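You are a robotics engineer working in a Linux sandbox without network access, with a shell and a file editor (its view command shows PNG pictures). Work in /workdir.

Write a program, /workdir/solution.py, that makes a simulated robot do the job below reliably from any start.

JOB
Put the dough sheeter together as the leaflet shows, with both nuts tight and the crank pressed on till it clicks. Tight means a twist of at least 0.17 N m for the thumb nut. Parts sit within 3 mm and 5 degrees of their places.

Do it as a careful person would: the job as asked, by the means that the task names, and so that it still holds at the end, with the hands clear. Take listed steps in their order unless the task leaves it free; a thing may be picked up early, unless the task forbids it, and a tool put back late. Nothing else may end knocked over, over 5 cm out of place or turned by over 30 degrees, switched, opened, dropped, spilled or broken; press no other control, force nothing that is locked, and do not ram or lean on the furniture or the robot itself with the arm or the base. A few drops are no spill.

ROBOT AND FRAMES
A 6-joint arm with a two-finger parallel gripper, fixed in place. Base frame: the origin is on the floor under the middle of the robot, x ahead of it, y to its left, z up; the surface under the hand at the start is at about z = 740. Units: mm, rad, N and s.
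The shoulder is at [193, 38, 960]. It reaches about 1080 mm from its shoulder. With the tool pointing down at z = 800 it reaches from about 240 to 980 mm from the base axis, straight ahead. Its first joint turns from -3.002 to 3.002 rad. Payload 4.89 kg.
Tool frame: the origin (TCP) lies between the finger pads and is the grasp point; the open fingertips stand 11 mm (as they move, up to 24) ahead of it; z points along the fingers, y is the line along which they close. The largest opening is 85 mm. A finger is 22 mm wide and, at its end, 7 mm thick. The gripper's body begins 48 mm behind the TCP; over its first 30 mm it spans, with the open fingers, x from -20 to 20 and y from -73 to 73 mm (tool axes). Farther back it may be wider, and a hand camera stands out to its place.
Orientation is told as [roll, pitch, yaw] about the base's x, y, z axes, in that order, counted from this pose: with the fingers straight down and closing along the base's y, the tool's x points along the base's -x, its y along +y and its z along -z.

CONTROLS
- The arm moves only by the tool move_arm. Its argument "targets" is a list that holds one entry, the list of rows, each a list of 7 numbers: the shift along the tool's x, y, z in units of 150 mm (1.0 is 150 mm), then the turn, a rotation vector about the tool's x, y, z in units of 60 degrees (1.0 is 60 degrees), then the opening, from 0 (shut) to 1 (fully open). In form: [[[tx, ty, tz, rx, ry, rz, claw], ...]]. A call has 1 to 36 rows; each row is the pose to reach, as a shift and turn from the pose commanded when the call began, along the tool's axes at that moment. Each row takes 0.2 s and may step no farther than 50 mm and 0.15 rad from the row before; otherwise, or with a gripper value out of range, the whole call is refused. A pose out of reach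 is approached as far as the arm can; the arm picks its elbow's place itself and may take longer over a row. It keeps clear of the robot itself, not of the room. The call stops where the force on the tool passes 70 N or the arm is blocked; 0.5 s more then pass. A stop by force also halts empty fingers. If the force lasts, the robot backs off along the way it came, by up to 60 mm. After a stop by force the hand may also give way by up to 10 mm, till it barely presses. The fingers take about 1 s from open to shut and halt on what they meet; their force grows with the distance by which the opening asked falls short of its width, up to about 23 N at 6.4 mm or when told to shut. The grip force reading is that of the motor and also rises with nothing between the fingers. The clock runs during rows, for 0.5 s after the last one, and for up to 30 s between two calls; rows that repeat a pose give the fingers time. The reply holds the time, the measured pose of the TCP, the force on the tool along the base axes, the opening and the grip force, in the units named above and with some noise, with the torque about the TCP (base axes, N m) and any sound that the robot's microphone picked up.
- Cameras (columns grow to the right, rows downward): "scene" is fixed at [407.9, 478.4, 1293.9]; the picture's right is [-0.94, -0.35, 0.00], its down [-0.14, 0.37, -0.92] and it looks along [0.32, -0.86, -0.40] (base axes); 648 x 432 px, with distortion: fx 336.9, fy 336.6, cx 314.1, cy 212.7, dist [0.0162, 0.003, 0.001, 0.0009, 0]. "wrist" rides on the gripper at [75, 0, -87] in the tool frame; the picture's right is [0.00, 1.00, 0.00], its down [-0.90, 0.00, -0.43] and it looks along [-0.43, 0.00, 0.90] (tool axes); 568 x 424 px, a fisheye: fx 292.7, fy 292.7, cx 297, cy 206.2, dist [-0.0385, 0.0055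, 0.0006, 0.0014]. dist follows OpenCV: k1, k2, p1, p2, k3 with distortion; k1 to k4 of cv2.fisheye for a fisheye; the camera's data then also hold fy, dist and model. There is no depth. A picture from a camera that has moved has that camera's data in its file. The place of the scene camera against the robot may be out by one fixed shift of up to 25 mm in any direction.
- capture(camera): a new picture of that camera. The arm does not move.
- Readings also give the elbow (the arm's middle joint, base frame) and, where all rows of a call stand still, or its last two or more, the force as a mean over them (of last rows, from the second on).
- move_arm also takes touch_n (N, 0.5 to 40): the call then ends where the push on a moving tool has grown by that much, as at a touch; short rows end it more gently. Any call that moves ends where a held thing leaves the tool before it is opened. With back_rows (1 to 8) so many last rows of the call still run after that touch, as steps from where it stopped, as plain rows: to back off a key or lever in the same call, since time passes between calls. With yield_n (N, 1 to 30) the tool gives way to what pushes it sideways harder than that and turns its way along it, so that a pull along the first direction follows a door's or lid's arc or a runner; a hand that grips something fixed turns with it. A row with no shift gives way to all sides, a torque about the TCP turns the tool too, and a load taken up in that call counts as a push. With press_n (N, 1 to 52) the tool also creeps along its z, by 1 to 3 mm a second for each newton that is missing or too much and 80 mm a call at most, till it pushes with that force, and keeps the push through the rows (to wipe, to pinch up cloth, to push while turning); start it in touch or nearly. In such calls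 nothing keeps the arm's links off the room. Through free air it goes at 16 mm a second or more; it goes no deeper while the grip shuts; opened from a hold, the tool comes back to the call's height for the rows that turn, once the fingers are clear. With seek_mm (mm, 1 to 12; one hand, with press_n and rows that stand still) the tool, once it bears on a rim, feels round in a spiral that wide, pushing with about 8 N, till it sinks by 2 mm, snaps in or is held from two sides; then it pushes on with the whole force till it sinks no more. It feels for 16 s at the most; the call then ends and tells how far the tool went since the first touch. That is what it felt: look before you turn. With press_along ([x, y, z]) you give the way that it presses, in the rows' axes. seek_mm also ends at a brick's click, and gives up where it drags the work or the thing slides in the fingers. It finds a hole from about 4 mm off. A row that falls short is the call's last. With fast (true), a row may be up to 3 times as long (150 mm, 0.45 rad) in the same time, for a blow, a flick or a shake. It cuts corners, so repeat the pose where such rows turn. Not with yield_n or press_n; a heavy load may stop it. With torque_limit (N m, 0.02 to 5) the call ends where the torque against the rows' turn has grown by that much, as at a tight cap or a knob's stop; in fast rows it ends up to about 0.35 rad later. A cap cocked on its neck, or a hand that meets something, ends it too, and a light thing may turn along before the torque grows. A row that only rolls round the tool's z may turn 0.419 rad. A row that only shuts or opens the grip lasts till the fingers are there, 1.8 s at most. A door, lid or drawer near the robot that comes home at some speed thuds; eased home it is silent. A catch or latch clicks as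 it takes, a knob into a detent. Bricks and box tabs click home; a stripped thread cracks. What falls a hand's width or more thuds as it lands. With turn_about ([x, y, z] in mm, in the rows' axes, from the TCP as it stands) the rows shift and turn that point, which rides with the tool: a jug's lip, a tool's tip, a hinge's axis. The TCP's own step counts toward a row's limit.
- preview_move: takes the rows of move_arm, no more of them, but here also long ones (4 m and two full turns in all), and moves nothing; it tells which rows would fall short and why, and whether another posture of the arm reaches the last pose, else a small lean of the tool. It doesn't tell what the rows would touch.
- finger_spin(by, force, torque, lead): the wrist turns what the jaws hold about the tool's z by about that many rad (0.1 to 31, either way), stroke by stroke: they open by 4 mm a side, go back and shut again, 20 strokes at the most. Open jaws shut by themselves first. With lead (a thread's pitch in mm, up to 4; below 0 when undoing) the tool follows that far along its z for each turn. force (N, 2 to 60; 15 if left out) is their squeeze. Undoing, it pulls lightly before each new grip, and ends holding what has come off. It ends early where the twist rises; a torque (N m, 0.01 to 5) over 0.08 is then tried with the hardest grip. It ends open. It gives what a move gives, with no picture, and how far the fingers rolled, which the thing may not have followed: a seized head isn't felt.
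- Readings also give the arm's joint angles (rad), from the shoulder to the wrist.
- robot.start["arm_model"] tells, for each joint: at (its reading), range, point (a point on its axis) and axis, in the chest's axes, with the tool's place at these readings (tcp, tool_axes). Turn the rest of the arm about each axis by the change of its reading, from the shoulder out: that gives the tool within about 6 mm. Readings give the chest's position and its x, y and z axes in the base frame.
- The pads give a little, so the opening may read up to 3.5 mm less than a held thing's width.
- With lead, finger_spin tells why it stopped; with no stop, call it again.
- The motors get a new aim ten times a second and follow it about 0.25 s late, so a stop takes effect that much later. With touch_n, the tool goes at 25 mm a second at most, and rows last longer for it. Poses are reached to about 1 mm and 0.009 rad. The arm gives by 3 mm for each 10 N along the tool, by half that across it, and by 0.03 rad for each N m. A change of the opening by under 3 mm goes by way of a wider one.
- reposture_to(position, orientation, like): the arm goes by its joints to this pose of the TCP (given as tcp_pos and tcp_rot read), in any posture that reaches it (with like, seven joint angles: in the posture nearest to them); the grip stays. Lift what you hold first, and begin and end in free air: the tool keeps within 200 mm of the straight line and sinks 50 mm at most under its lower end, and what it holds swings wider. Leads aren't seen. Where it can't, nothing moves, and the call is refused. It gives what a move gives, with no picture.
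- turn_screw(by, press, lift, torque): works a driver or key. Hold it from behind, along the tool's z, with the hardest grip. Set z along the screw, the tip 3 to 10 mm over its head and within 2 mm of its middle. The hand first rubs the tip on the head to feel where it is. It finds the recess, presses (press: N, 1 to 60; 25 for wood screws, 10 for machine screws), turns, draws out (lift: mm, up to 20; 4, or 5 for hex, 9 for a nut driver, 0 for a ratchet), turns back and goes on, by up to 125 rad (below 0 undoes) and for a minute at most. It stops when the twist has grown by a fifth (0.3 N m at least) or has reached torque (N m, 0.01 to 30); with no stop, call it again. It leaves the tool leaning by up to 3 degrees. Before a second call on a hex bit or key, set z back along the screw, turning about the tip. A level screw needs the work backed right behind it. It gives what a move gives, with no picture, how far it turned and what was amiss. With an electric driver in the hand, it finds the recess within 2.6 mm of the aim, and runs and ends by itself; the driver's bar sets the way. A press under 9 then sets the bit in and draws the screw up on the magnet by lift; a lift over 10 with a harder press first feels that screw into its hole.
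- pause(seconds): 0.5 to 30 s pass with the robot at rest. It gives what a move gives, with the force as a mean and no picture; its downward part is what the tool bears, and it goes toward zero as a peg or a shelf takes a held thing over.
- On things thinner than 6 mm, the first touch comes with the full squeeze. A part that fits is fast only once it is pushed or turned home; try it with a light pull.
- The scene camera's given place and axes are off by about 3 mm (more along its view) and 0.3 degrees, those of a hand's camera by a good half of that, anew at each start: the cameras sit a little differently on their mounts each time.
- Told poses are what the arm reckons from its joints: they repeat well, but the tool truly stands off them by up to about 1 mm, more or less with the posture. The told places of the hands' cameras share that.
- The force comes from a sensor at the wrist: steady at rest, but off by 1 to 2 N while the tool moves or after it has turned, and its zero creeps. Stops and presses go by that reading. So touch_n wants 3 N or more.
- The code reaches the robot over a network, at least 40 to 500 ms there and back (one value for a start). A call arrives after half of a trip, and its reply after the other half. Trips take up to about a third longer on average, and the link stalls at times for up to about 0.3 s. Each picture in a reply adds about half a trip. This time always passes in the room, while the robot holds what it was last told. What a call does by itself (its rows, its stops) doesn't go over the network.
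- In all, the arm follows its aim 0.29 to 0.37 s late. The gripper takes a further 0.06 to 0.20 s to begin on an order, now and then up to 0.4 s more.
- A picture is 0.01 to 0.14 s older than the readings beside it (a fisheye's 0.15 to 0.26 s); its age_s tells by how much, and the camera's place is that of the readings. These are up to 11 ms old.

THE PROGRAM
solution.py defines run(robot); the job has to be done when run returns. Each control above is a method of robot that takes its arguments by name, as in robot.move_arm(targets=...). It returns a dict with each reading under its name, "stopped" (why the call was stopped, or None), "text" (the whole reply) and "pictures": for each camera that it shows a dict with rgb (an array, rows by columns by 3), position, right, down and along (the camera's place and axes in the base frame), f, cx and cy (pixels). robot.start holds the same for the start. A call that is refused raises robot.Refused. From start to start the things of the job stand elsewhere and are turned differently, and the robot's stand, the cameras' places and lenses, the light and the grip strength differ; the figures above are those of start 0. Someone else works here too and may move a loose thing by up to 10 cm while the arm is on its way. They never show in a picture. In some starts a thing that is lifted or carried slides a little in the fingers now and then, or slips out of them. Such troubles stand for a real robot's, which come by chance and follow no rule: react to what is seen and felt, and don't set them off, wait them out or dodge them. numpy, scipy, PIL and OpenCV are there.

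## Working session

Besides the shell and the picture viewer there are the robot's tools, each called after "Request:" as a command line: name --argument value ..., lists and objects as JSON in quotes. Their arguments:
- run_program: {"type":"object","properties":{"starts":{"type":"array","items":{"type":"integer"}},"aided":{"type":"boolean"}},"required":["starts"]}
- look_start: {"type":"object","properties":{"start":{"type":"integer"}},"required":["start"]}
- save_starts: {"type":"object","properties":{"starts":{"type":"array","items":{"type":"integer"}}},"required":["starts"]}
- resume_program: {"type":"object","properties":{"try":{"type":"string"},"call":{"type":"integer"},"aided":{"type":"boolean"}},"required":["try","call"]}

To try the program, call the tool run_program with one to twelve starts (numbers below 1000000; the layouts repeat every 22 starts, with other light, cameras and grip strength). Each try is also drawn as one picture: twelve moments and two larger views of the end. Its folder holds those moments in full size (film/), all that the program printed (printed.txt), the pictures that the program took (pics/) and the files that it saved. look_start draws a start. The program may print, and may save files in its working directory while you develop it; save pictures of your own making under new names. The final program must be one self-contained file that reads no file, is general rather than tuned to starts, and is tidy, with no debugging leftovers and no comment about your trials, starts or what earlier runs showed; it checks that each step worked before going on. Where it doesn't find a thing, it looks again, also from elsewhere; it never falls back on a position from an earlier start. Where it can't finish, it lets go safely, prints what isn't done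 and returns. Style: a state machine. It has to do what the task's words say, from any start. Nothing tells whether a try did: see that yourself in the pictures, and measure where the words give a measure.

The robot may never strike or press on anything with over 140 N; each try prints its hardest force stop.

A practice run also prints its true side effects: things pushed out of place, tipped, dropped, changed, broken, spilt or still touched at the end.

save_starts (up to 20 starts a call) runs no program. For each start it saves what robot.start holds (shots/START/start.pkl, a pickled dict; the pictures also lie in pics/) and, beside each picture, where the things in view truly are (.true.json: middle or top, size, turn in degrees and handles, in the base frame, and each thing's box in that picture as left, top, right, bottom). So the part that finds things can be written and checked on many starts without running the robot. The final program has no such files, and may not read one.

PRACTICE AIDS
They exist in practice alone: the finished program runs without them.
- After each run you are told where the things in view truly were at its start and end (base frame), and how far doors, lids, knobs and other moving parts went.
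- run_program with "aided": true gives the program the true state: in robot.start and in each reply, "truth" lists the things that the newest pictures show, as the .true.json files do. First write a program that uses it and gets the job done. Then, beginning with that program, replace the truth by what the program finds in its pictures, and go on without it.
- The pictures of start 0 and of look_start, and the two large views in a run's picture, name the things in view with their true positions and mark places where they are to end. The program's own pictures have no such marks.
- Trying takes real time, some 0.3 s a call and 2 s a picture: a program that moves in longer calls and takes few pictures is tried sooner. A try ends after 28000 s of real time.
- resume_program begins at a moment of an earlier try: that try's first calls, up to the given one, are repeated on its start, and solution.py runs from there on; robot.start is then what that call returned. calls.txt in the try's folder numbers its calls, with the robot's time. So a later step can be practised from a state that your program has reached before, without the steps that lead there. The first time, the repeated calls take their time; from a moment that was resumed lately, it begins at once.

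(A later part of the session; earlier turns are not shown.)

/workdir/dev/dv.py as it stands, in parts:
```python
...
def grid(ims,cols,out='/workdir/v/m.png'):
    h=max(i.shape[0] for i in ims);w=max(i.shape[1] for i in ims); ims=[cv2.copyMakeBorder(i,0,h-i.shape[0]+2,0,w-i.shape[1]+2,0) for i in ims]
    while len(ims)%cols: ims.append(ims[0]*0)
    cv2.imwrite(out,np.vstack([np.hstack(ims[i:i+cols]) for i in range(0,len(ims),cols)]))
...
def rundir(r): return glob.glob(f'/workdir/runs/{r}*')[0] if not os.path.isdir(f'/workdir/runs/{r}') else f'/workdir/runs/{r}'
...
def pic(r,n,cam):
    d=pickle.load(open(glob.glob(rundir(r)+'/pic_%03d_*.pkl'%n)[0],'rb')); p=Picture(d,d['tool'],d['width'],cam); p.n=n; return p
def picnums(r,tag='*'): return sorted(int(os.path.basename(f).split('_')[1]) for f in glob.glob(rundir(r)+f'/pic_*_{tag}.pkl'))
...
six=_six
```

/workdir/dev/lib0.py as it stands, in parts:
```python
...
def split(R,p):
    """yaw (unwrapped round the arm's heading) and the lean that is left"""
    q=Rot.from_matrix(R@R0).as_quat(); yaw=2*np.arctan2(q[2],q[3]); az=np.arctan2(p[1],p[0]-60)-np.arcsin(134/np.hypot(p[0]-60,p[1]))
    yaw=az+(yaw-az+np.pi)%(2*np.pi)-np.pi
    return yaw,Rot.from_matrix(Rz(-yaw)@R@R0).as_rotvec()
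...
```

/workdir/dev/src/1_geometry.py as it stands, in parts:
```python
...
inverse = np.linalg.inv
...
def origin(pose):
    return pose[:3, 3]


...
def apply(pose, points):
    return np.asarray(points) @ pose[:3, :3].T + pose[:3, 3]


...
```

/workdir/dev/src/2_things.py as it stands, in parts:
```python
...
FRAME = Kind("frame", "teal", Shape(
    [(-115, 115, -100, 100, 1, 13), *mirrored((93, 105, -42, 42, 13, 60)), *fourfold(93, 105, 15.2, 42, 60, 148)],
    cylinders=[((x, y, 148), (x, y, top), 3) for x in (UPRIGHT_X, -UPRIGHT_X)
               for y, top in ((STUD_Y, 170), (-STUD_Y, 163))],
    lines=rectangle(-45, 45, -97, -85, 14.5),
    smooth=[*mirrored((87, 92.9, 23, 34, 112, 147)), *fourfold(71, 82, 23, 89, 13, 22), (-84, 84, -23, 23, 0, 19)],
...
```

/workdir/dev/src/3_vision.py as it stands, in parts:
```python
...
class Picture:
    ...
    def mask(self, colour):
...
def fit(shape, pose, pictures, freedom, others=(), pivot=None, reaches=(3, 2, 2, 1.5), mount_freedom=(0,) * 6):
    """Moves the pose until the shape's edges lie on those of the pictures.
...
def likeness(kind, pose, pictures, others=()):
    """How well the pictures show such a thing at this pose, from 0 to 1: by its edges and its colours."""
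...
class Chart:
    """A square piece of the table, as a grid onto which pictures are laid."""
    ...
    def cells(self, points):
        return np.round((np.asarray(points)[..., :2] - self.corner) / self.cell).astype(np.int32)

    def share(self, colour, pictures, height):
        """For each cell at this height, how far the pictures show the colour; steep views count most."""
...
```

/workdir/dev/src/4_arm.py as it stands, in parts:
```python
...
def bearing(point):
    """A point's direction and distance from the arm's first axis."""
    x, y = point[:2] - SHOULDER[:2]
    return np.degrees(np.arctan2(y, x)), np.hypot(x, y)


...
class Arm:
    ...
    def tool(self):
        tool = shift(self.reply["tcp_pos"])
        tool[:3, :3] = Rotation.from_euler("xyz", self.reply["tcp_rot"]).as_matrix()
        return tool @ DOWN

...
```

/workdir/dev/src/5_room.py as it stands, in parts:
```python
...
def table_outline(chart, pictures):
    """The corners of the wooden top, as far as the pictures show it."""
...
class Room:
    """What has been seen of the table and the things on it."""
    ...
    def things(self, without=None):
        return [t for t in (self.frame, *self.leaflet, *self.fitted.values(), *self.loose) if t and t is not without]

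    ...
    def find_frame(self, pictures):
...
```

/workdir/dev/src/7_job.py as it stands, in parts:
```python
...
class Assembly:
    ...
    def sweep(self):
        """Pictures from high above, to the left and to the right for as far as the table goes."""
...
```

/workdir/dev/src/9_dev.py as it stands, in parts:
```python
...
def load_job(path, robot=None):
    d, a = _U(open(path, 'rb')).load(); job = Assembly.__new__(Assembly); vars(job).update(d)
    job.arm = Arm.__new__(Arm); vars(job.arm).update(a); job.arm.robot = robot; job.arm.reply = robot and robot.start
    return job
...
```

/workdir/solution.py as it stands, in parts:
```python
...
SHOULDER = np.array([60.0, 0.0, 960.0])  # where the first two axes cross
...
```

```bash
cd /workdir/dev; export OMP_NUM_THREADS=1 OPENBLAS_NUM_THREADS=1; cat /tmp/all; cat > t19.py <<'E'
from dv import *
# survey calibration study
def load(r):
    n0=int(os.path.basename(sorted(glob.glob(rundir(r)+'/state_*_choose.pkl'))[0]).split('_')[1])
    ns=[n for n in picnums(r,'survey') if n<=n0]
    d=pickle.load(open(glob.glob(rundir(r)+'/pic_%03d_*.pkl'%ns[0])[0],'rb'))
    j=load_job(rundir(r)+'/state_%03d_choose.pkl'%n0); cam=j.arm.camera; done=cam.mount; cam.mount=d['mount']
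    return j,cam,done,[pic(r,n,cam) for n in ns]
if __name__=='__main__':
  for r in sys.argv[1:]:
    j,cam,done,P=load(r); m0=cam.mount
    k=sum(abs(p.tool[2,3]-1070)<3 for p in P); sweep,near=P[:k],P[k:]
    room=Room(); room.find_frame(sweep); f0=room.frame.pose; o=room.things(room.frame)
    print(r,len(sweep),len(near),'coarse',six(f0),'%.2f'%room.frame.score)
    f=f0
    for it in range(3):
        f=fit(FRAME.shape,f,near,(9,9,.3,.05,.05,3),o,reaches=(6,5,4,3,2,2,1.5,1.5),mount_freedom=(1,1,1.5,.15,.15,.15))
        print('   ',six(inverse(f0)@f),six(inverse(m0)@cam.mount),' '.join('%.2f'%likeness(FRAME,f,[p],o) for p in near))
E
python t19.py 018_start39 018_start38 018_start40 018_start33
```

```text
016_start0 016_start24 016_start25 016_start26 016_start27 016_start28 017_start29 017_start30 017_start31 017_start32 018_start33 018_start34 018_start35 018_start36 018_start37 018_start38 018_start39 018_start40 018_start41 018_start42 018_start43
018_start39 4 6 coarse (387.97 -617.44 740.00 |-0.00 -0.00 -134.72) 0.68
    ( 0.31  2.05 -1.43 | 0.00  0.01 -0.13) ( 0.16 -1.79  0.54 |-0.41 -0.22 -0.18) 0.11 0.22 0.53 0.74 0.43 0.31
    ( 2.19  3.65 -0.99 |-0.03 -0.03 -0.33) (-0.58  0.20  2.22 |-0.37 -0.38 -0.10) 0.74 0.80 0.78 0.78 0.74 0.80
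    ( 2.37  3.65 -1.09 |-0.08  0.02 -0.39) (-1.10  1.21  2.64 |-0.18 -0.32 -0.04) 0.86 0.83 0.78 0.79 0.81 0.87
018_start38 14 6 coarse (531.92 -481.09 740.00 |-0.00 -0.00 -135.22) 0.76
    ( 0.42 -1.10 -0.12 | 0.01  0.02  0.15) (-1.97 -0.79 -0.60 | 0.05  0.14 -0.04) 0.82 0.83 0.78 0.81 0.79 0.84
    ( 0.43 -1.11 -0.19 | 0.03  0.03  0.21) (-2.35 -0.86 -0.54 | 0.05  0.22 -0.07) 0.84 0.83 0.78 0.81 0.80 0.85
    ( 0.43 -1.11 -0.21 | 0.03  0.04  0.25) (-2.45 -0.87 -0.52 | 0.05  0.25 -0.10) 0.84 0.82 0.78 0.81 0.79 0.86
018_start40 8 6 coarse (493.70 -586.77 740.00 |-0.00 -0.00 -134.72) 0.78
    (-1.13  0.77 -0.01 |-0.02 -0.02 -0.31) (-0.04 -0.54  1.04 |-0.15  0.08  0.18) 0.84 0.83 0.78 0.64 0.81 0.88
    (-1.13  0.77 -0.03 |-0.03 -0.03 -0.36) ( 0.02 -0.62  1.06 |-0.16  0.05  0.22) 0.84 0.83 0.78 0.64 0.81 0.88
    (-1.13  0.77 -0.04 |-0.03 -0.03 -0.38) ( 0.06 -0.63  1.07 |-0.16  0.04  0.24) 0.84 0.83 0.78 0.64 0.80 0.88
018_start33 10 6 coarse (425.11 -586.54 740.00 |-0.00 -0.00 -134.90) 0.76
    ( 1.89  0.34 -0.04 | 0.02 -0.05  0.01) (-1.98 -0.54 -1.22 |-0.28  0.10 -0.04) 0.87 0.83 0.82 0.81 0.83 0.86
    ( 1.93  0.35 -0.05 | 0.02 -0.07  0.07) (-2.21 -0.62 -1.24 |-0.29  0.16 -0.08) 0.87 0.84 0.82 0.81 0.83 0.85
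    ( 1.94  0.35 -0.05 | 0.02 -0.08  0.12) (-2.29 -0.62 -1.23 |-0.29  0.19 -0.11) 0.87 0.84 0.81 0.81 0.83 0.85
```

```bash
cd /workdir/dev; export OMP_NUM_THREADS=1 OPENBLAS_NUM_THREADS=1; cat > t20.py <<'E'
from t19 import *
for r in sys.argv[1:]:
    j,cam,done,P=load(r); m0=cam.mount
    k=len(P)-6; sweep,near=P[:k],P[k:]; room=j.room; o=room.things(room.frame); f=room.frame.pose; cam.mount=done
    for it in range(4):
        f=fit(FRAME.shape,f,near,(9,9,.3,.05,.05,3),o,reaches=(6,5,4,3,2,2,1.5,1.5),mount_freedom=(1,1,1.5,.15,.15,.15))
    print(r,k,'z %.1f'%f[2,3],six(inverse(m0)@cam.mount),' '.join('%.2f'%likeness(FRAME,f,[p],o) for p in near),cam.gains, [int(bearing(origin(p.tool))[0]) for p in sweep[::2]])
    pickle.dump((f,cam.mount),open('/tmp/cal_%s.pkl'%r,'wb'))
E
time python t20.py $(cat /tmp/all)
```

```text
016_start0 10 z 739.9 (-1.24  2.39 -2.91 |-0.04 -0.06  0.06) 0.85 0.82 0.81 0.78 0.79 0.84 [1.16 1.2  1.21] [-58, -35, -12, 10, -81]
016_start24 8 z 740.3 ( 1.50  0.38 -0.88 |-0.08  0.13 -0.12) 0.86 0.82 0.79 0.64 0.84 0.85 [1.14 1.15 1.14] [-42, -19, -65, -88]
016_start25 10 z 740.0 (-0.12 -0.31 -0.43 |-0.05 -0.16  0.08) 0.86 0.81 0.76 0.81 0.83 0.85 [1.2  1.15 1.12] [-26, -2, -48, -71, -95]
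016_start26 10 z 740.1 (-1.17  1.02  0.36 |-0.07  0.41 -0.44) 0.87 0.82 0.77 0.63 0.86 0.85 [1.01 0.94 0.89] [-94, -71, -48, -25, -2]
016_start27 8 z 739.5 ( 0.02  0.06 -0.25 |-0.00  0.11  0.31) 0.84 0.82 0.78 0.77 0.83 0.86 [1.14 1.12 1.08] [-52, -29, -6, -75]
016_start28 10 z 740.2 ( 0.51  0.96 -0.03 |-0.34 -0.06  0.03) 0.87 0.83 0.81 0.64 0.84 0.86 [1.41 1.57 1.64] [-49, -26, -3, -72, -95]
017_start29 10 z 739.6 ( 0.42  1.06 -0.94 |-0.05  0.28 -0.09) 0.83 0.81 0.76 0.76 0.78 0.78 [1.18 1.22 1.25] [-7, -30, -53, -76, -96]
017_start30 10 z 739.4 (-0.66  1.00  0.78 |-0.05  0.30  0.10) 0.85 0.84 0.80 0.66 0.85 0.84 [1.04 1.02 0.99] [-96, -73, -50, -27, -4]
017_start31 4 z 739.2 ( 0.81  0.05 -2.77 | 0.08  0.13  0.10) 0.85 0.82 0.77 0.82 0.82 0.86 [1.28 1.33 1.42] [-27, -4]
017_start32 4 z 739.1 ( 1.05 -0.56 -2.20 |-0.12 -0.19  0.26) 0.79 0.74 0.74 0.74 0.82 0.82 [1.12 1.12 1.12] [-32, -9]
018_start33 10 z 739.9 (-2.36 -0.61 -1.22 |-0.29  0.21 -0.14) 0.87 0.84 0.81 0.81 0.83 0.85 [1.18 1.24 1.29] [-48, -26, -3, -72, -95]
018_start34 10 z 739.9 ( 2.29 -0.43 -2.88 |-0.14  0.02 -0.08) 0.81 0.81 0.82 0.81 0.82 0.83 [1.32 1.28 1.24] [-32, -9, -55, -78, -96]
018_start35 10 z 738.9 ( 0.57 -0.53 -0.40 |-0.31 -0.14  0.25) 0.84 0.81 0.83 0.81 0.81 0.86 [1.13 1.15 1.2 ] [-48, -25, -2, -71, -94]
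018_start36 12 z 740.1 (-0.45  0.28 -2.36 |-0.08  0.16  0.04) 0.83 0.81 0.75 0.78 0.81 0.82 [1.04 1.06 1.03] [-40, -17, 5, 28, -63, -86]
018_start37 4 z 740.6 ( 0.63 -0.88  1.62 |-0.27  0.10  0.22) 0.82 0.81 0.73 0.60 0.80 0.83 [1.18 1.17 1.17] [-37, -14]
018_start38 14 z 739.8 (-2.51 -0.86 -0.51 | 0.05  0.27 -0.13) 0.84 0.83 0.78 0.81 0.80 0.86 [1.05 1.   0.93] [-74, -51, -28, -5, 17, 40, -96]
018_start39 4 z 738.9 (-1.14  1.33  2.67 |-0.16 -0.32 -0.03) 0.86 0.83 0.78 0.79 0.81 0.87 [1.18 1.17 1.25] [-46, -23]
018_start40 8 z 740.0 ( 0.08 -0.64  1.07 |-0.16  0.03  0.25) 0.84 0.83 0.78 0.64 0.80 0.88 [1.17 1.23 1.22] [-65, -42, -19, -88]
018_start41 8 z 739.3 (-0.34  0.41 -2.11 | 0.07 -0.03  0.04) 0.81 0.80 0.79 0.79 0.80 0.83 [1.02 0.97 0.92] [-82, -59, -36, -13]
018_start42 8 z 739.6 ( 0.54  0.82 -2.00 |-0.23 -0.07 -0.09) 0.85 0.83 0.77 0.62 0.84 0.85 [1.21 1.19 1.1 ] [-43, -20, -66, -89]
018_start43 8 z 740.9 ( 0.27  0.64 -0.37 |-0.27  0.17  0.01) 0.82 0.80 0.77 0.76 0.79 0.80 [0.93 0.91 0.86] [-19, -42, -65, -88]
real	1m11.563s
user	1m10.718s
sys	0m0.353s
```

```bash
cd /workdir/dev; export OMP_NUM_THREADS=1 OPENBLAS_NUM_THREADS=1; cat > t21.py <<'E'
from t19 import *
ims=[]
for r in sys.argv[1:]:
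    j,cam,done,P=load(r); sweep=P[:-6]
    for p in sweep[:2]:
        im=np.clip(p.image,0,255)[::-1,::-1,::-1].astype(np.uint8); ims.append(cv2.resize(im,None,fx=.7,fy=.7))
    ims.append(cv2.resize(cv2.cvtColor((sweep[0].mask('wood')*sweep[0].free*255).astype(np.uint8)[::-1,::-1],cv2.COLOR_GRAY2BGR),None,fx=.7,fy=.7))
    ch=Chart(SHOULDER,1500,cell=10); s=cv2.cvtColor((ch.share('wood',sweep,740)*255).astype(np.uint8),cv2.COLOR_GRAY2BGR)
    cv2.polylines(s,[ch.cells(j.room.corners)],True,(0,0,255)); cv2.circle(s,tuple(ch.cells(SHOULDER).tolist()),72,(0,255,0))
    for t in j.room.things(): cv2.circle(s,tuple(ch.cells(t.middle).tolist()),1,(255,0,255),-1)
    ims.append(s[::-1])
grid(ims,4)
E
python t21.py 017_start31 017_start32 018_start37 018_start39
```

```text
(no output)
```

View /workdir/v/m.png

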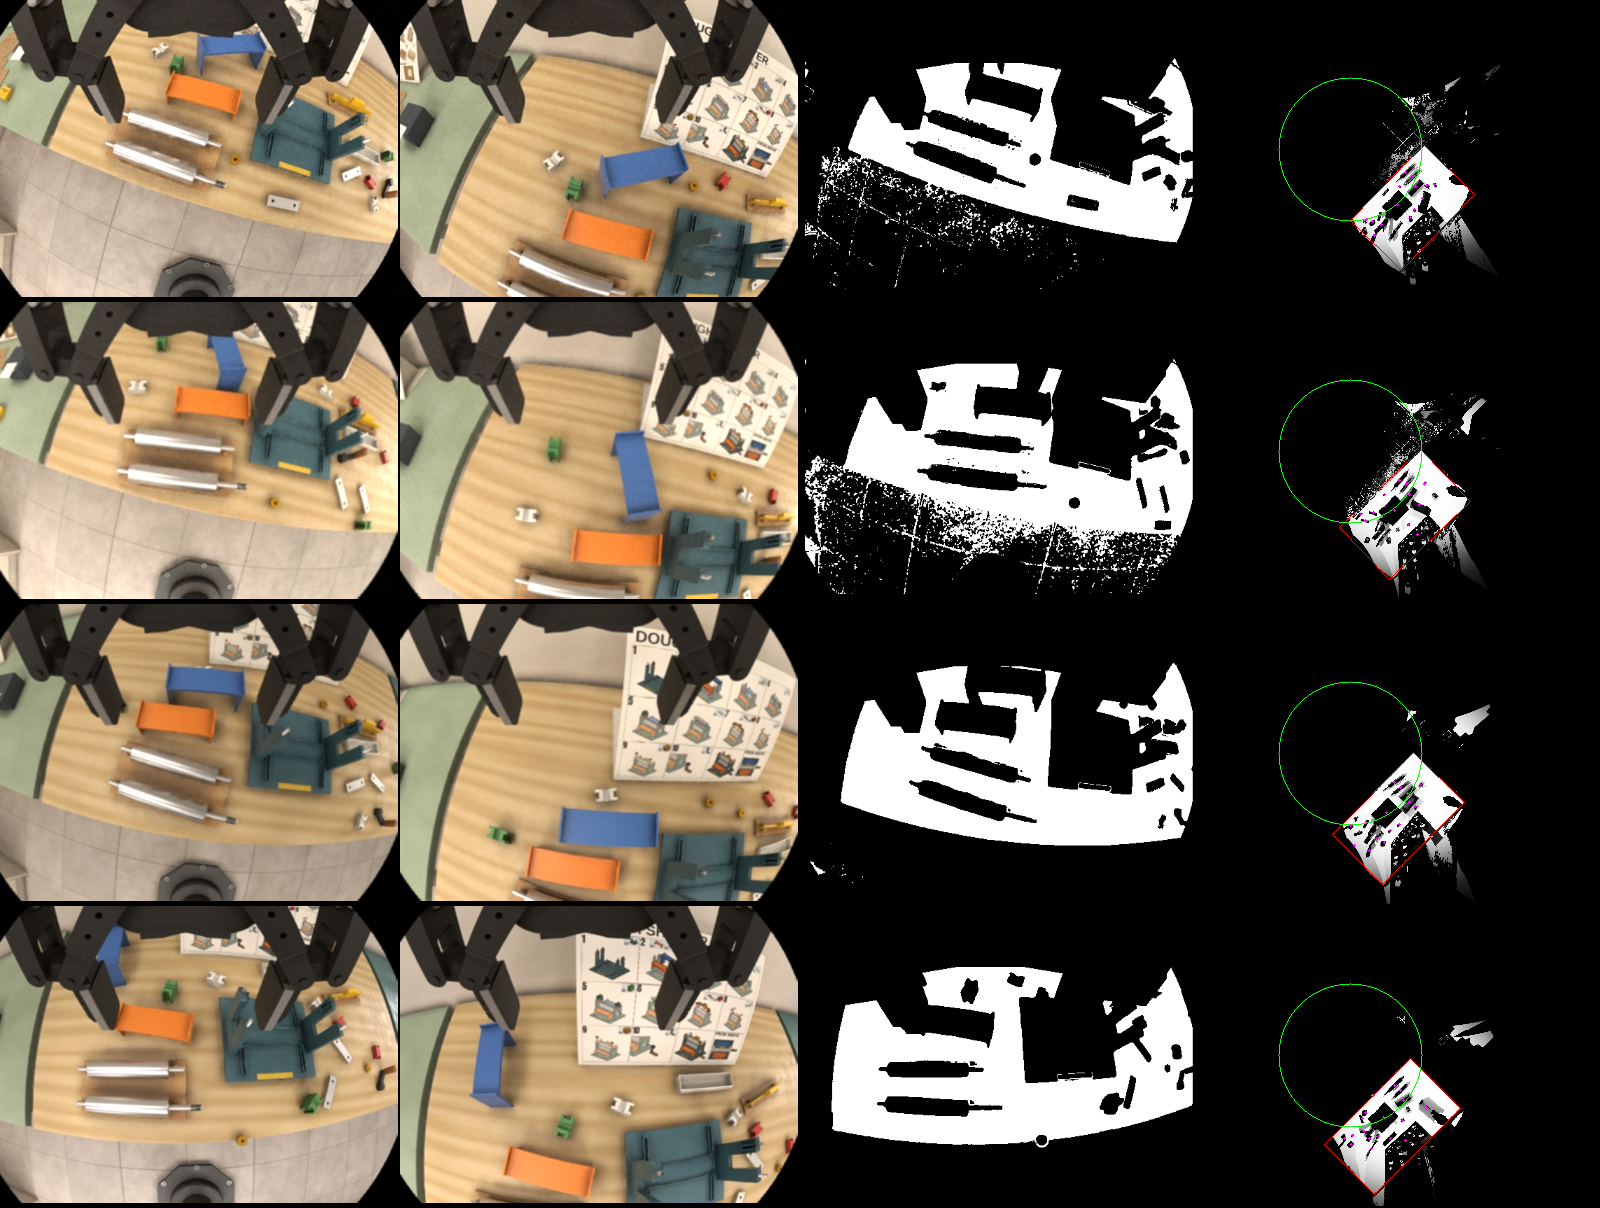

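```bash
cd /workdir/dev; export OMP_NUM_THREADS=1 OPENBLAS_NUM_THREADS=1; cat > t21.py <<'E'
from t19 import *
ims=[]
for r in sys.argv[1:]:
    j,cam,done,P=load(r); sweep=P[:-6]
    ch=Chart(SHOULDER+(500,-450,0),1050,cell=8); s=cv2.cvtColor((ch.share('wood',sweep,740)*200).astype(np.uint8),cv2.COLOR_GRAY2BGR)
    c2=table_outline(Chart(SHOULDER,1500,5),sweep[:2])
    cv2.polylines(s,[ch.cells(c2)],True,(255,255,0))
    cv2.polylines(s,[ch.cells(j.room.corners)],True,(0,0,255)); cv2.circle(s,tuple(ch.cells(SHOULDER).tolist()),90,(0,255,0))
    for t in j.room.things(): cv2.circle(s,tuple(ch.cells(t.middle).tolist()),1,(255,0,255),-1)
    s=s[::-1].copy(); cv2.putText(s,r[9:],(4,14),0,.5,(0,255,255)); ims.append(s)
    F=j.room.frame.pose; c=apply(inverse(F),np.c_[j.room.corners,[740]*4]); L=apply(inverse(F),[t.middle for t in j.room.loose])
    print(r,c.min(0)[:2].round(),c.max(0)[:2].round(),np.ptp(c,axis=0)[:2].round(),'parts',L.min(0)[:2].round(),L.max(0)[:2].round(),'robot',apply(inverse(F),SHOULDER)[:2].round())
grid(ims,6)
E
python t21.py $(cat /tmp/all)
```

```text
016_start0 [-616. -234.] [611. 477.] [1227.  711.] parts [-431. -174.] [447. 248.] robot [  -7. -623.]
016_start24 [-623. -235.] [619. 486.] [1242.  721.] parts [-458. -167.] [447. 212.] robot [-159. -722.]
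016_start25 [-618. -231.] [618. 482.] [1236.  714.] parts [-404. -183.] [442. 207.] robot [-156. -573.]
016_start26 [-619. -235.] [618. 482.] [1238.  717.] parts [-393. -193.] [426. 191.] robot [-158. -672.]
016_start27 [-624. -234.] [618. 485.] [1242.  719.] parts [-451. -207.] [427. 247.] robot [  -6. -723.]
016_start28 [-634. -244.] [611. 474.] [1245.  719.] parts [-404. -193.] [478. 203.] robot [-108. -622.]
017_start29 [-613. -230.] [614. 478.] [1227.  707.] parts [-479. -204.] [469. 183.] robot [ -58. -573.]
017_start30 [-627. -234.] [618. 478.] [1245.  712.] parts [-476. -190.] [333. 177.] robot [-108. -622.]
017_start31 [-618. -236.] [446. 491.] [1064.  727.] parts [-404. -174.] [407. 189.] robot [ -58. -722.]
017_start32 [-618. -260.] [519. 480.] [1137.  740.] parts [-405. -206.] [391. 201.] robot [-106. -723.]
018_start33 [-618. -229.] [610. 480.] [1228.  709.] parts [-487. -184.] [444. 201.] robot [-159. -673.]
018_start34 [-611. -233.] [617. 477.] [1228.  710.] parts [-449. -189.] [379. 276.] robot [ -56. -623.]
018_start35 [-629. -248.] [614. 486.] [1244.  734.] parts [-432. -184.] [438. 172.] robot [  -5. -723.]
018_start36 [-619. -235.] [618. 495.] [1237.  730.] parts [-404. -165.] [608. 486.] robot [  43. -622.]
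018_start37 [-615. -232.] [545. 485.] [1160.  716.] parts [-436. -170.] [472. 191.] robot [-156. -673.]
018_start38 [-633. -235.] [616. 488.] [1249.  723.] parts [-426. -164.] [408. 246.] robot [  -6. -673.]
018_start39 [-612. -230.] [606. 480.] [1218.  710.] parts [-378. -225.] [421. 233.] robot [-207. -670.]
018_start40 [-622. -239.] [619. 484.] [1241.  723.] parts [-462. -184.] [411. 208.] robot [-107. -722.]
018_start41 [-616. -228.] [615. 480.] [1231.  708.] parts [-352. -173.] [343. 222.] robot [  -7. -723.]
018_start42 [-612. -230.] [615. 475.] [1226.  705.] parts [-485. -172.] [433. 465.] robot [-154. -723.]
018_start43 [-619. -234.] [615. 481.] [1235.  715.] parts [-420. -204.] [450. 241.] robot [-208. -623.]
```

View /workdir/v/m.png

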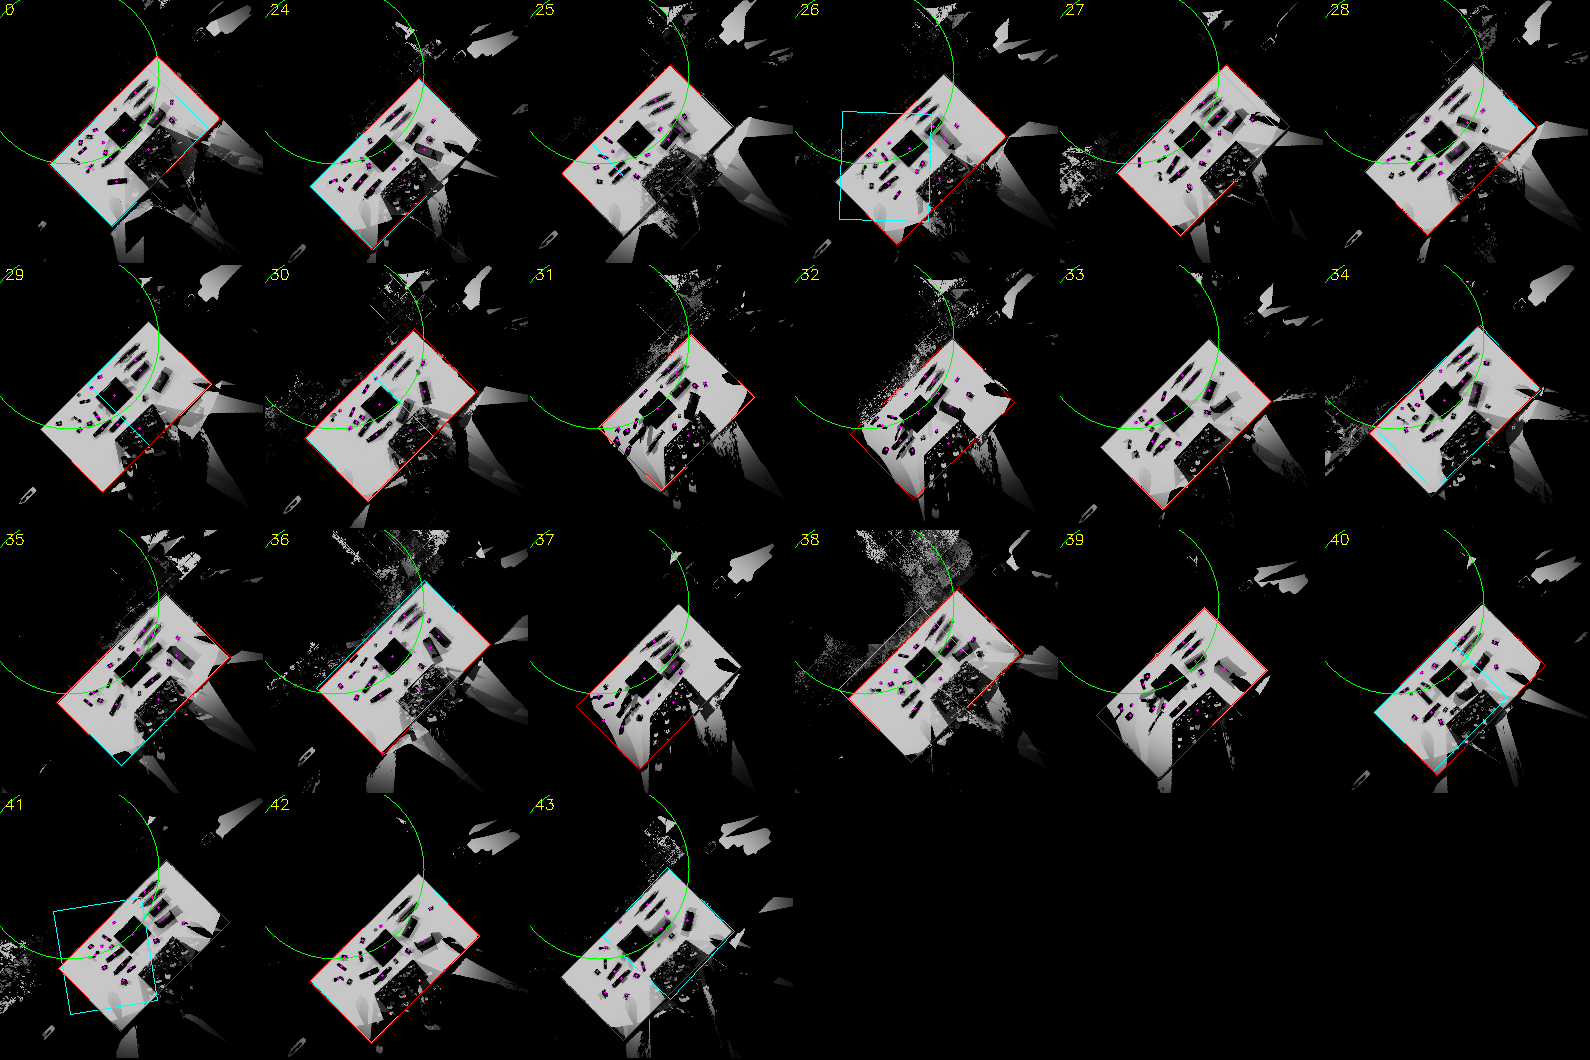

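```bash
cd /workdir/runs/018_start38; cat printed.txt; grep -n "TROUBLE\|left the tool" log.txt; n=$(grep -n "GRASP \[crank\]" log.txt | head -1 | cut -d: -f1); sed -n "$((n-8)),$((n+30))p" log.txt | cut -c1-260
```

```text
right gap block: stopped in row 1: the held thing left the tool; the commanded pose is now the measured one
left top block: stopped in row 10: the held thing left the tool; the commanded pose is now the measured one
left top block: stopped in row 12: the held thing left the tool; the commanded pose is now the measured one
crank: stopped in row 9: the held thing left the tool; the commanded pose is now the measured one
crank: it isn't where it was
crank: move_arm was refused: row 1 steps farther than a row can; nothing moved
crank: it can't be made out
crank: it isn't where it was
crank: there is no way to grip it
Not done: the crank isn't in its place.
348:    #162 t472 move_a21  p[-377.3  240.5   66.2] F[ 0.  -0.  -0.2] M[ 0.01 -0.01 -0.01] w0.0 g30 row 1: the held thing left the tool 
349:TROUBLE stopped in row 1: the held thing left the tool; the commanded pose is now the measured one
542:    #228 t653 move_a23  p[-163.6 -109.1  127.1] F[-0.5 -0.6 -0.4] M[ 0.08 -0.06 -0.01] w0.0 g29 row 10: the held thing left the tool heard: thud
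543:TROUBLE stopped in row 10: the held thing left the tool; the commanded pose is now the measured one
599:    #242 t702 move_a23  p[-229.   -95.7  127.7] F[-1.  -0.3 -0.8] M[ 0.01 -0.11  0.  ] w0.0 g30 row 12: the held thing left the tool heard: thud
600:TROUBLE stopped in row 12: the held thing left the tool; the commanded pose is now the measured one
891:    #348 t1276 move_a24  p[351.3 -75.9 139.7] F[-0.4 -0.2  0.9] M[0.04 0.01 0.02] w0.0 g24 row 9: the held thing left the tool heard: thud, thud
892:TROUBLE stopped in row 9: the held thing left the tool; the commanded pose is now the measured one
953:TROUBLE it isn't where it was
1007:TROUBLE move_arm was refused: row 1 steps farther than a row can; nothing moved
1049:TROUBLE it can't be made out
1069:TROUBLE it isn't where it was
1125:TROUBLE there is no way to grip it
      likeness find_again crank 0.57
      likeness find_again crank 0.58
PREPARE [crank] call 342 cpu 110
REACH [crank] call 342 cpu 110
    #343 t1265 move_a26  p[352.1 -64.3  45.8] F[-2.  -0.2 -2.3] M[-0.13 -0.34  0.2 ] w41.6 g0  
      fit reach  (-0.55 -0.11  0.00 | 0.00  0.00  0.54)
      likeness reach crank 0.71
    #345 t1269 move_a12 {'touch_n': 6} p[377.6 -93.5  23.5] F[-0.3 -0.4  0.3] M[0.06 0.01 0.05] w41.6 g0  
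GRASP [crank] call 345 cpu 110
    #346 t1271 move_a3  p[377.6 -93.5  23.5] F[-0.3 -0.3  0.2] M[ 0.04 -0.01  0.05] w25.9 g37  
    #347 t1273 move_a5  p[377.6 -93.3  44.1] F[ 0.3  0.1 -1.3] M[-0.06 -0.04 -0.05] w25.9 g37  
CARRY [crank] call 347 cpu 110
    #348 t1276 move_a24  p[351.3 -75.9 139.7] F[-0.4 -0.2  0.9] M[0.04 0.01 0.02] w0.0 g24 row 9: the held thing left the tool heard: thud, thud
TROUBLE stopped in row 9: the held thing left the tool; the commanded pose is now the measured one
RECOVER [crank] call 348 cpu 110
CHOOSE [crank] call 348 cpu 110
LOCATE [crank] call 348 cpu 110
    #349 t1281 move_a22  p[395.9 -83.9 245.4] F[2.  0.3 2.1] M[-0.15  0.29 -0.  ] w85.1 g0  heard: thud
      fit find_again  ( 0.54  2.19 -1.47 |-7.67 -2.70 -0.26)
      fit find_again  (-2.52  0.83 -1.63 |-7.77 -4.61  5.93)
      fit find_again  ( 0.10  1.77 -0.54 |-3.26  2.53  6.17)
      fit find_again  (-0.06 -3.22 -0.68 |12.21 -0.84 -5.73)
      fit find_again  (-0.98 -1.21  1.91 |-1.38 -3.25 -3.04)
      fit find_again  (-0.31 -0.53  1.62 | 4.72 -1.33  4.18)
      likeness find_again crank 0.29
      likeness find_again crank 0.27
      likeness find_again crank 0.27
      likeness find_again crank 0.23
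      likeness find_again crank 0.20
      likeness find_again crank 0.19
      likeness find_again crank 0.33
      likeness find_again crank 0.31
      likeness find_again crank 0.26
      likeness find_again crank 0.30
      likeness find_again crank 0.18
      likeness find_again crank 0.21
    #351 t1287 move_a14  p[372.3 -84.5 246.2] F[ 0.5 -0.4  2.2] M[ 0.03  0.06 -0.01] w85.1 g0  
      fit find_again  ( 1.15  1.55  1.41 |-4.40  0.39 -1.74)
      fit find_again  (-0.03 -0.73  0.31 | 4.62 -0.15 -0.01)
```

```bash
cd /workdir/runs; grep -B6 "left the tool" 01[678]*/log.txt | grep -v "fit \|likeness" | cut -c1-210 | grep -v TROUBLE | head -90
```

```text
018_start35/log.txt-    #100 t271 move_a12 {'touch_n': 6} p[-431.9   74.6   35.1] F[0.1 0.1 0.1] M[-0.01  0.04  0.  ] w40.6 g0  
018_start35/log.txt-GRASP [right bed block] call 100 cpu 48
018_start35/log.txt-    #101 t273 move_a3  p[-431.9   74.6   35.3] F[-0.1  0.1  0.4] M[-0.01  0.01  0.02] w24.2 g37  
018_start35/log.txt-    #102 t275 move_a5  p[-432.3   74.7   55.2] F[ 0.1  0.2 -1. ] M[-0.02  0.02 -0.02] w24.2 g38  
018_start35/log.txt-CARRY [right bed block] call 102 cpu 48
018_start35/log.txt:    #103 t279 move_a28  p[-264.5   74.3  235.9] F[1.6 0.4 0.2] M[-0.03  0.14 -0.01] w0.0 g28 row 15: the held thing left the tool heard: thud
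--
018_start35/log.txt-    #256 t659 move_a12 {'touch_n': 6} p[  18.9 -132.7   27.7] F[0.2 0.4 0.6] M[-0.04  0.04 -0.  ] w38.6 g0  
018_start35/log.txt-GRASP [left thumb nut] call 256 cpu 78
018_start35/log.txt-    #257 t661 move_a3  p[  18.9 -132.7   27.6] F[0.4 0.4 0.6] M[-0.06  0.06 -0.02] w24.2 g38  
018_start35/log.txt-    #258 t663 move_a5  p[  18.5 -133.    47.5] F[ 0.1  0.4 -0.8] M[-0.06 -0.   -0.03] w24.2 g38  
018_start35/log.txt-CARRY [left thumb nut] call 258 cpu 78
018_start35/log.txt:    #259 t665 move_a16  p[  18.4 -132.9  188.7] F[ 0.6  0.6 -0.1] M[-0.06  0.09 -0.  ] w0.0 g31 row 8: the held thing left the tool 
--
018_start35/log.txt-    #310 t1096 move_a12 {'touch_n': 6} p[ 390.1 -101.1   23.9] F[ 0.8 -0.1 -0.4] M[0.03 0.1  0.01] w42.1 g0  
018_start35/log.txt-GRASP [crank] call 310 cpu 88
018_start35/log.txt-    #311 t1098 move_a3  p[ 390.1 -101.1   23.9] F[ 0.6 -0.1 -0.1] M[ 0.04  0.06 -0.02] w26.1 g38  
018_start35/log.txt-    #312 t1100 move_a5  p[ 389.8 -101.1   43.7] F[ 0.6 -0.1 -0.8] M[-0.    0.06  0.  ] w26.1 g38  
018_start35/log.txt-CARRY [crank] call 312 cpu 88
018_start35/log.txt:    #313 t1102 move_a31  p[376.6 -93.2 138.6] F[-1.   0.6 -0.6] M[-0.01  0.03  0.  ] w0.0 g28 row 9: the held thing left the tool 
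--
018_start38/log.txt-    #159 t467 move_a12 {'touch_n': 6} p[-376.9  239.7   46.6] F[-0.1 -0.4  0.5] M[ 0.01 -0.01  0.01] w40.0 g0  
018_start38/log.txt-GRASP [right gap block] call 159 cpu 62
018_start38/log.txt-    #160 t469 move_a3  p[-376.9  239.7   46.1] F[-0.1 -0.2  0.4] M[-0.02 -0.02 -0.01] w23.9 g37  
018_start38/log.txt-    #161 t471 move_a5  p[-377.4  240.5   66.7] F[ 0.   0.4 -0.7] M[-0.01 -0.02 -0.02] w0.0 g10  
018_start38/log.txt-CARRY [right gap block] call 161 cpu 62
018_start38/log.txt:    #162 t472 move_a21  p[-377.3  240.5   66.2] F[ 0.  -0.  -0.2] M[ 0.01 -0.01 -0.01] w0.0 g30 row 1: the held thing left the tool 
--
018_start38/log.txt-    #225 t646 move_a12 {'touch_n': 6} p[ -66.1 -145.5   28. ] F[-0.  -0.1  0.7] M[ 0.01 -0.01  0.  ] w58.0 g0  
018_start38/log.txt-GRASP [left top block] call 225 cpu 77
018_start38/log.txt-    #226 t648 move_a3  p[ -66.1 -145.5   28.1] F[ 0.  -0.4  0.6] M[ 0.05 -0.01  0.  ] w41.9 g37  
018_start38/log.txt-    #227 t650 move_a5  p[ -66.1 -145.8   47.2] F[-0.3 -0.3 -0.6] M[ 0.03 -0.04 -0.02] w41.9 g36  
018_start38/log.txt-CARRY [left top block] call 227 cpu 77
018_start38/log.txt:    #228 t653 move_a23  p[-163.6 -109.1  127.1] F[-0.5 -0.6 -0.4] M[ 0.08 -0.06 -0.01] w0.0 g29 row 10: the held thing left the tool heard: thud
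--
018_start38/log.txt-    #239 t695 move_a12 {'touch_n': 6} p[ -69.2 -144.2   28.4] F[-0.1  0.3  0.2] M[-0.04 -0.03  0.02] w58.0 g0  
018_start38/log.txt-GRASP [left top block] call 239 cpu 92
018_start38/log.txt-    #240 t697 move_a3  p[ -69.2 -144.3   28.4] F[-0.1  0.1 -0.1] M[-0.01 -0.01  0.01] w41.9 g36  
018_start38/log.txt-    #241 t699 move_a5  p[ -69.1 -145.    47.8] F[-0.1 -0.1 -1.5] M[ 0.01 -0.03 -0.02] w41.9 g36  
018_start38/log.txt-CARRY [left top block] call 241 cpu 92
018_start38/log.txt:    #242 t702 move_a23  p[-229.   -95.7  127.7] F[-1.  -0.3 -0.8] M[ 0.01 -0.11  0.  ] w0.0 g30 row 12: the held thing left the tool heard: thud
--
018_start38/log.txt-    #345 t1269 move_a12 {'touch_n': 6} p[377.6 -93.5  23.5] F[-0.3 -0.4  0.3] M[0.06 0.01 0.05] w41.6 g0  
018_start38/log.txt-GRASP [crank] call 345 cpu 110
018_start38/log.txt-    #346 t1271 move_a3  p[377.6 -93.5  23.5] F[-0.3 -0.3  0.2] M[ 0.04 -0.01  0.05] w25.9 g37  
018_start38/log.txt-    #347 t1273 move_a5  p[377.6 -93.3  44.1] F[ 0.3  0.1 -1.3] M[-0.06 -0.04 -0.05] w25.9 g37  
018_start38/log.txt-CARRY [crank] call 347 cpu 110
018_start38/log.txt:    #348 t1276 move_a24  p[351.3 -75.9 139.7] F[-0.4 -0.2  0.9] M[0.04 0.01 0.02] w0.0 g24 row 9: the held thing left the tool heard: thud, thud
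```

```bash
cd /workdir/dev; export OMP_NUM_THREADS=1 OPENBLAS_NUM_THREADS=1; cat slides.py; python slides.py 018 | cut -c1-200; python slides.py 017 | cut -c1-200;python slides.py 016 | cut -c1-200; cd ../runs; for r in 018_start35; do grep -n "TROUBLE" $r/log.txt; done;  sed -n 1000,1008p 018_start38/log.txt | cut -c1-200
```

```text
from dv import *
for r in sorted(os.path.basename(x) for a in sys.argv[1:] for x in glob.glob('/workdir/runs/'+a+'*')):
    out=[]
    for n in picnums(r,'align'):
        a=load_job(glob.glob(rundir(r)+'/state_%03d_align.pkl'%(n-1))[0]); b=jobat(r,n)
        if b.in_hand is None: out.append('%d %s lost'%(n,a.part.kind.name)); continue
        pads=shift((fingertip(a.plan.grip.width)-8)*Z); T=inverse(pads)@b.in_hand@inverse(a.in_hand)@pads; d,g=apart(SAME,T)
        if d>1.5 or g>1.8: out.append('%d %s (%.1f %.1f %.1f°)'%(n,a.part.kind.name,T[0,3],T[2,3],rotation_vector(T)[1]))
    print(r,len(picnums(r,'align')),'; '.join(out))
018_start33 16 41 flour pan (3.2 -1.6 -1.6°); 115 drive roller (0.2 -2.1 -1.3°); 271 thumb nut (0.3 -2.1 -0.7°)
018_start34 16 272 thumb nut (0.9 -1.2 -1.8°)
018_start35 17 
018_start36 17 
018_start37 19 321 thumb nut (0.1 -0.3 -2.1°)
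018_start38 16 135 drive roller (-0.4 -2.4 -0.3°); 257 top block (0.1 2.5 -1.0°)
018_start39 7 31 flour pan (0.9 -0.2 0.9°); 49 take-off table (4.4 -4.7 0.8°); 68 take-off table (1.2 5.4 1.4°); 100 bed block (3.2 -1.4 -0.9°)
018_start40 17 
018_start41 4 
018_start42 17 311 thumb nut (0.5 -1.6 -1.3°)
018_start43 16 
017_start29 8 
017_start30 8 100 drive roller (0.3 -2.6 -1.7°)
017_start31 8 155 crank (2.3 -1.7 -0.2°)
017_start32 7 
016_start0 9 131 crank (2.4 -4.6 -4.8°); 144 crank (-0.4 1.3 -10.7°); 158 crank (0.9 -0.5 -7.3°); 172 crank (0.7 0.6 -8.4°)
016_start24 6 66 feed table (3.0 -1.5 -0.0°); 110 drive roller (0.4 -1.9 -1.1°)
016_start25 15 
016_start26 10 82 feed table (-0.6 6.8 0.2°); 186 finger guard (-1.0 -2.4 11.5°)
016_start27 15 
016_start28 10 174 finger guard (-0.4 -2.5 12.3°)
116:TROUBLE it has been moved
212:TROUBLE stopped in row 15: the held thing left the tool; the commanded pose is now the measured one
659:TROUBLE stopped in row 8: the held thing left the tool; the commanded pose is now the measured one
805:TROUBLE stopped in row 9: the held thing left the tool; the commanded pose is now the measured one
      likeness find_again crank 0.41
      likeness find_again crank 0.27
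PREPARE [crank] call 368 cpu 146
REACH [crank] call 368 cpu 147
    #369 t1355 move_a24  p[ 328.9 -392.3  329.6] F[2.3 0.1 2.1] M[-0.12  0.32 -0.01] w37.6 g0  out of reach, approached as far as the arm can: row 2 (row 2: the arm would meet the robot's body; short 
      fit reach  ( 0.01  0.00 -0.14 |-0.00  0.51  0.00)
      likeness reach crank 0.40
TROUBLE move_arm was refused: row 1 steps farther than a row can; nothing moved
RECOVER [crank] call 370 cpu 147
```

```bash
cd /workdir/dev; export OMP_NUM_THREADS=1 OPENBLAS_NUM_THREADS=1; cat sh.py; python sh.py 018_start38 342:284 344:284 350:284 352:284
```

```text
"""sh.py run n[:half] ... : overlay of the known things on pictures"""
from dv import *
ims=[]
for a in sys.argv[1:]:
    if '_' in a: r=a; continue
    n,half=(list(map(int,a.split(':')))+[0])[:2]; j=jobat(r,n); p=pic(r,n,j.arm.camera)
    th=([j.part] if j.part else [])+j.room.things(j.part)
    ims.append(overlay(p,th,centre=None if half else (284,212),half=half or 284,sc=(460 if len(sys.argv)<7 else 310)/(half or 284),label=f'{r} {n}'))
grid(ims,2 if len(ims)<5 else 3)
```

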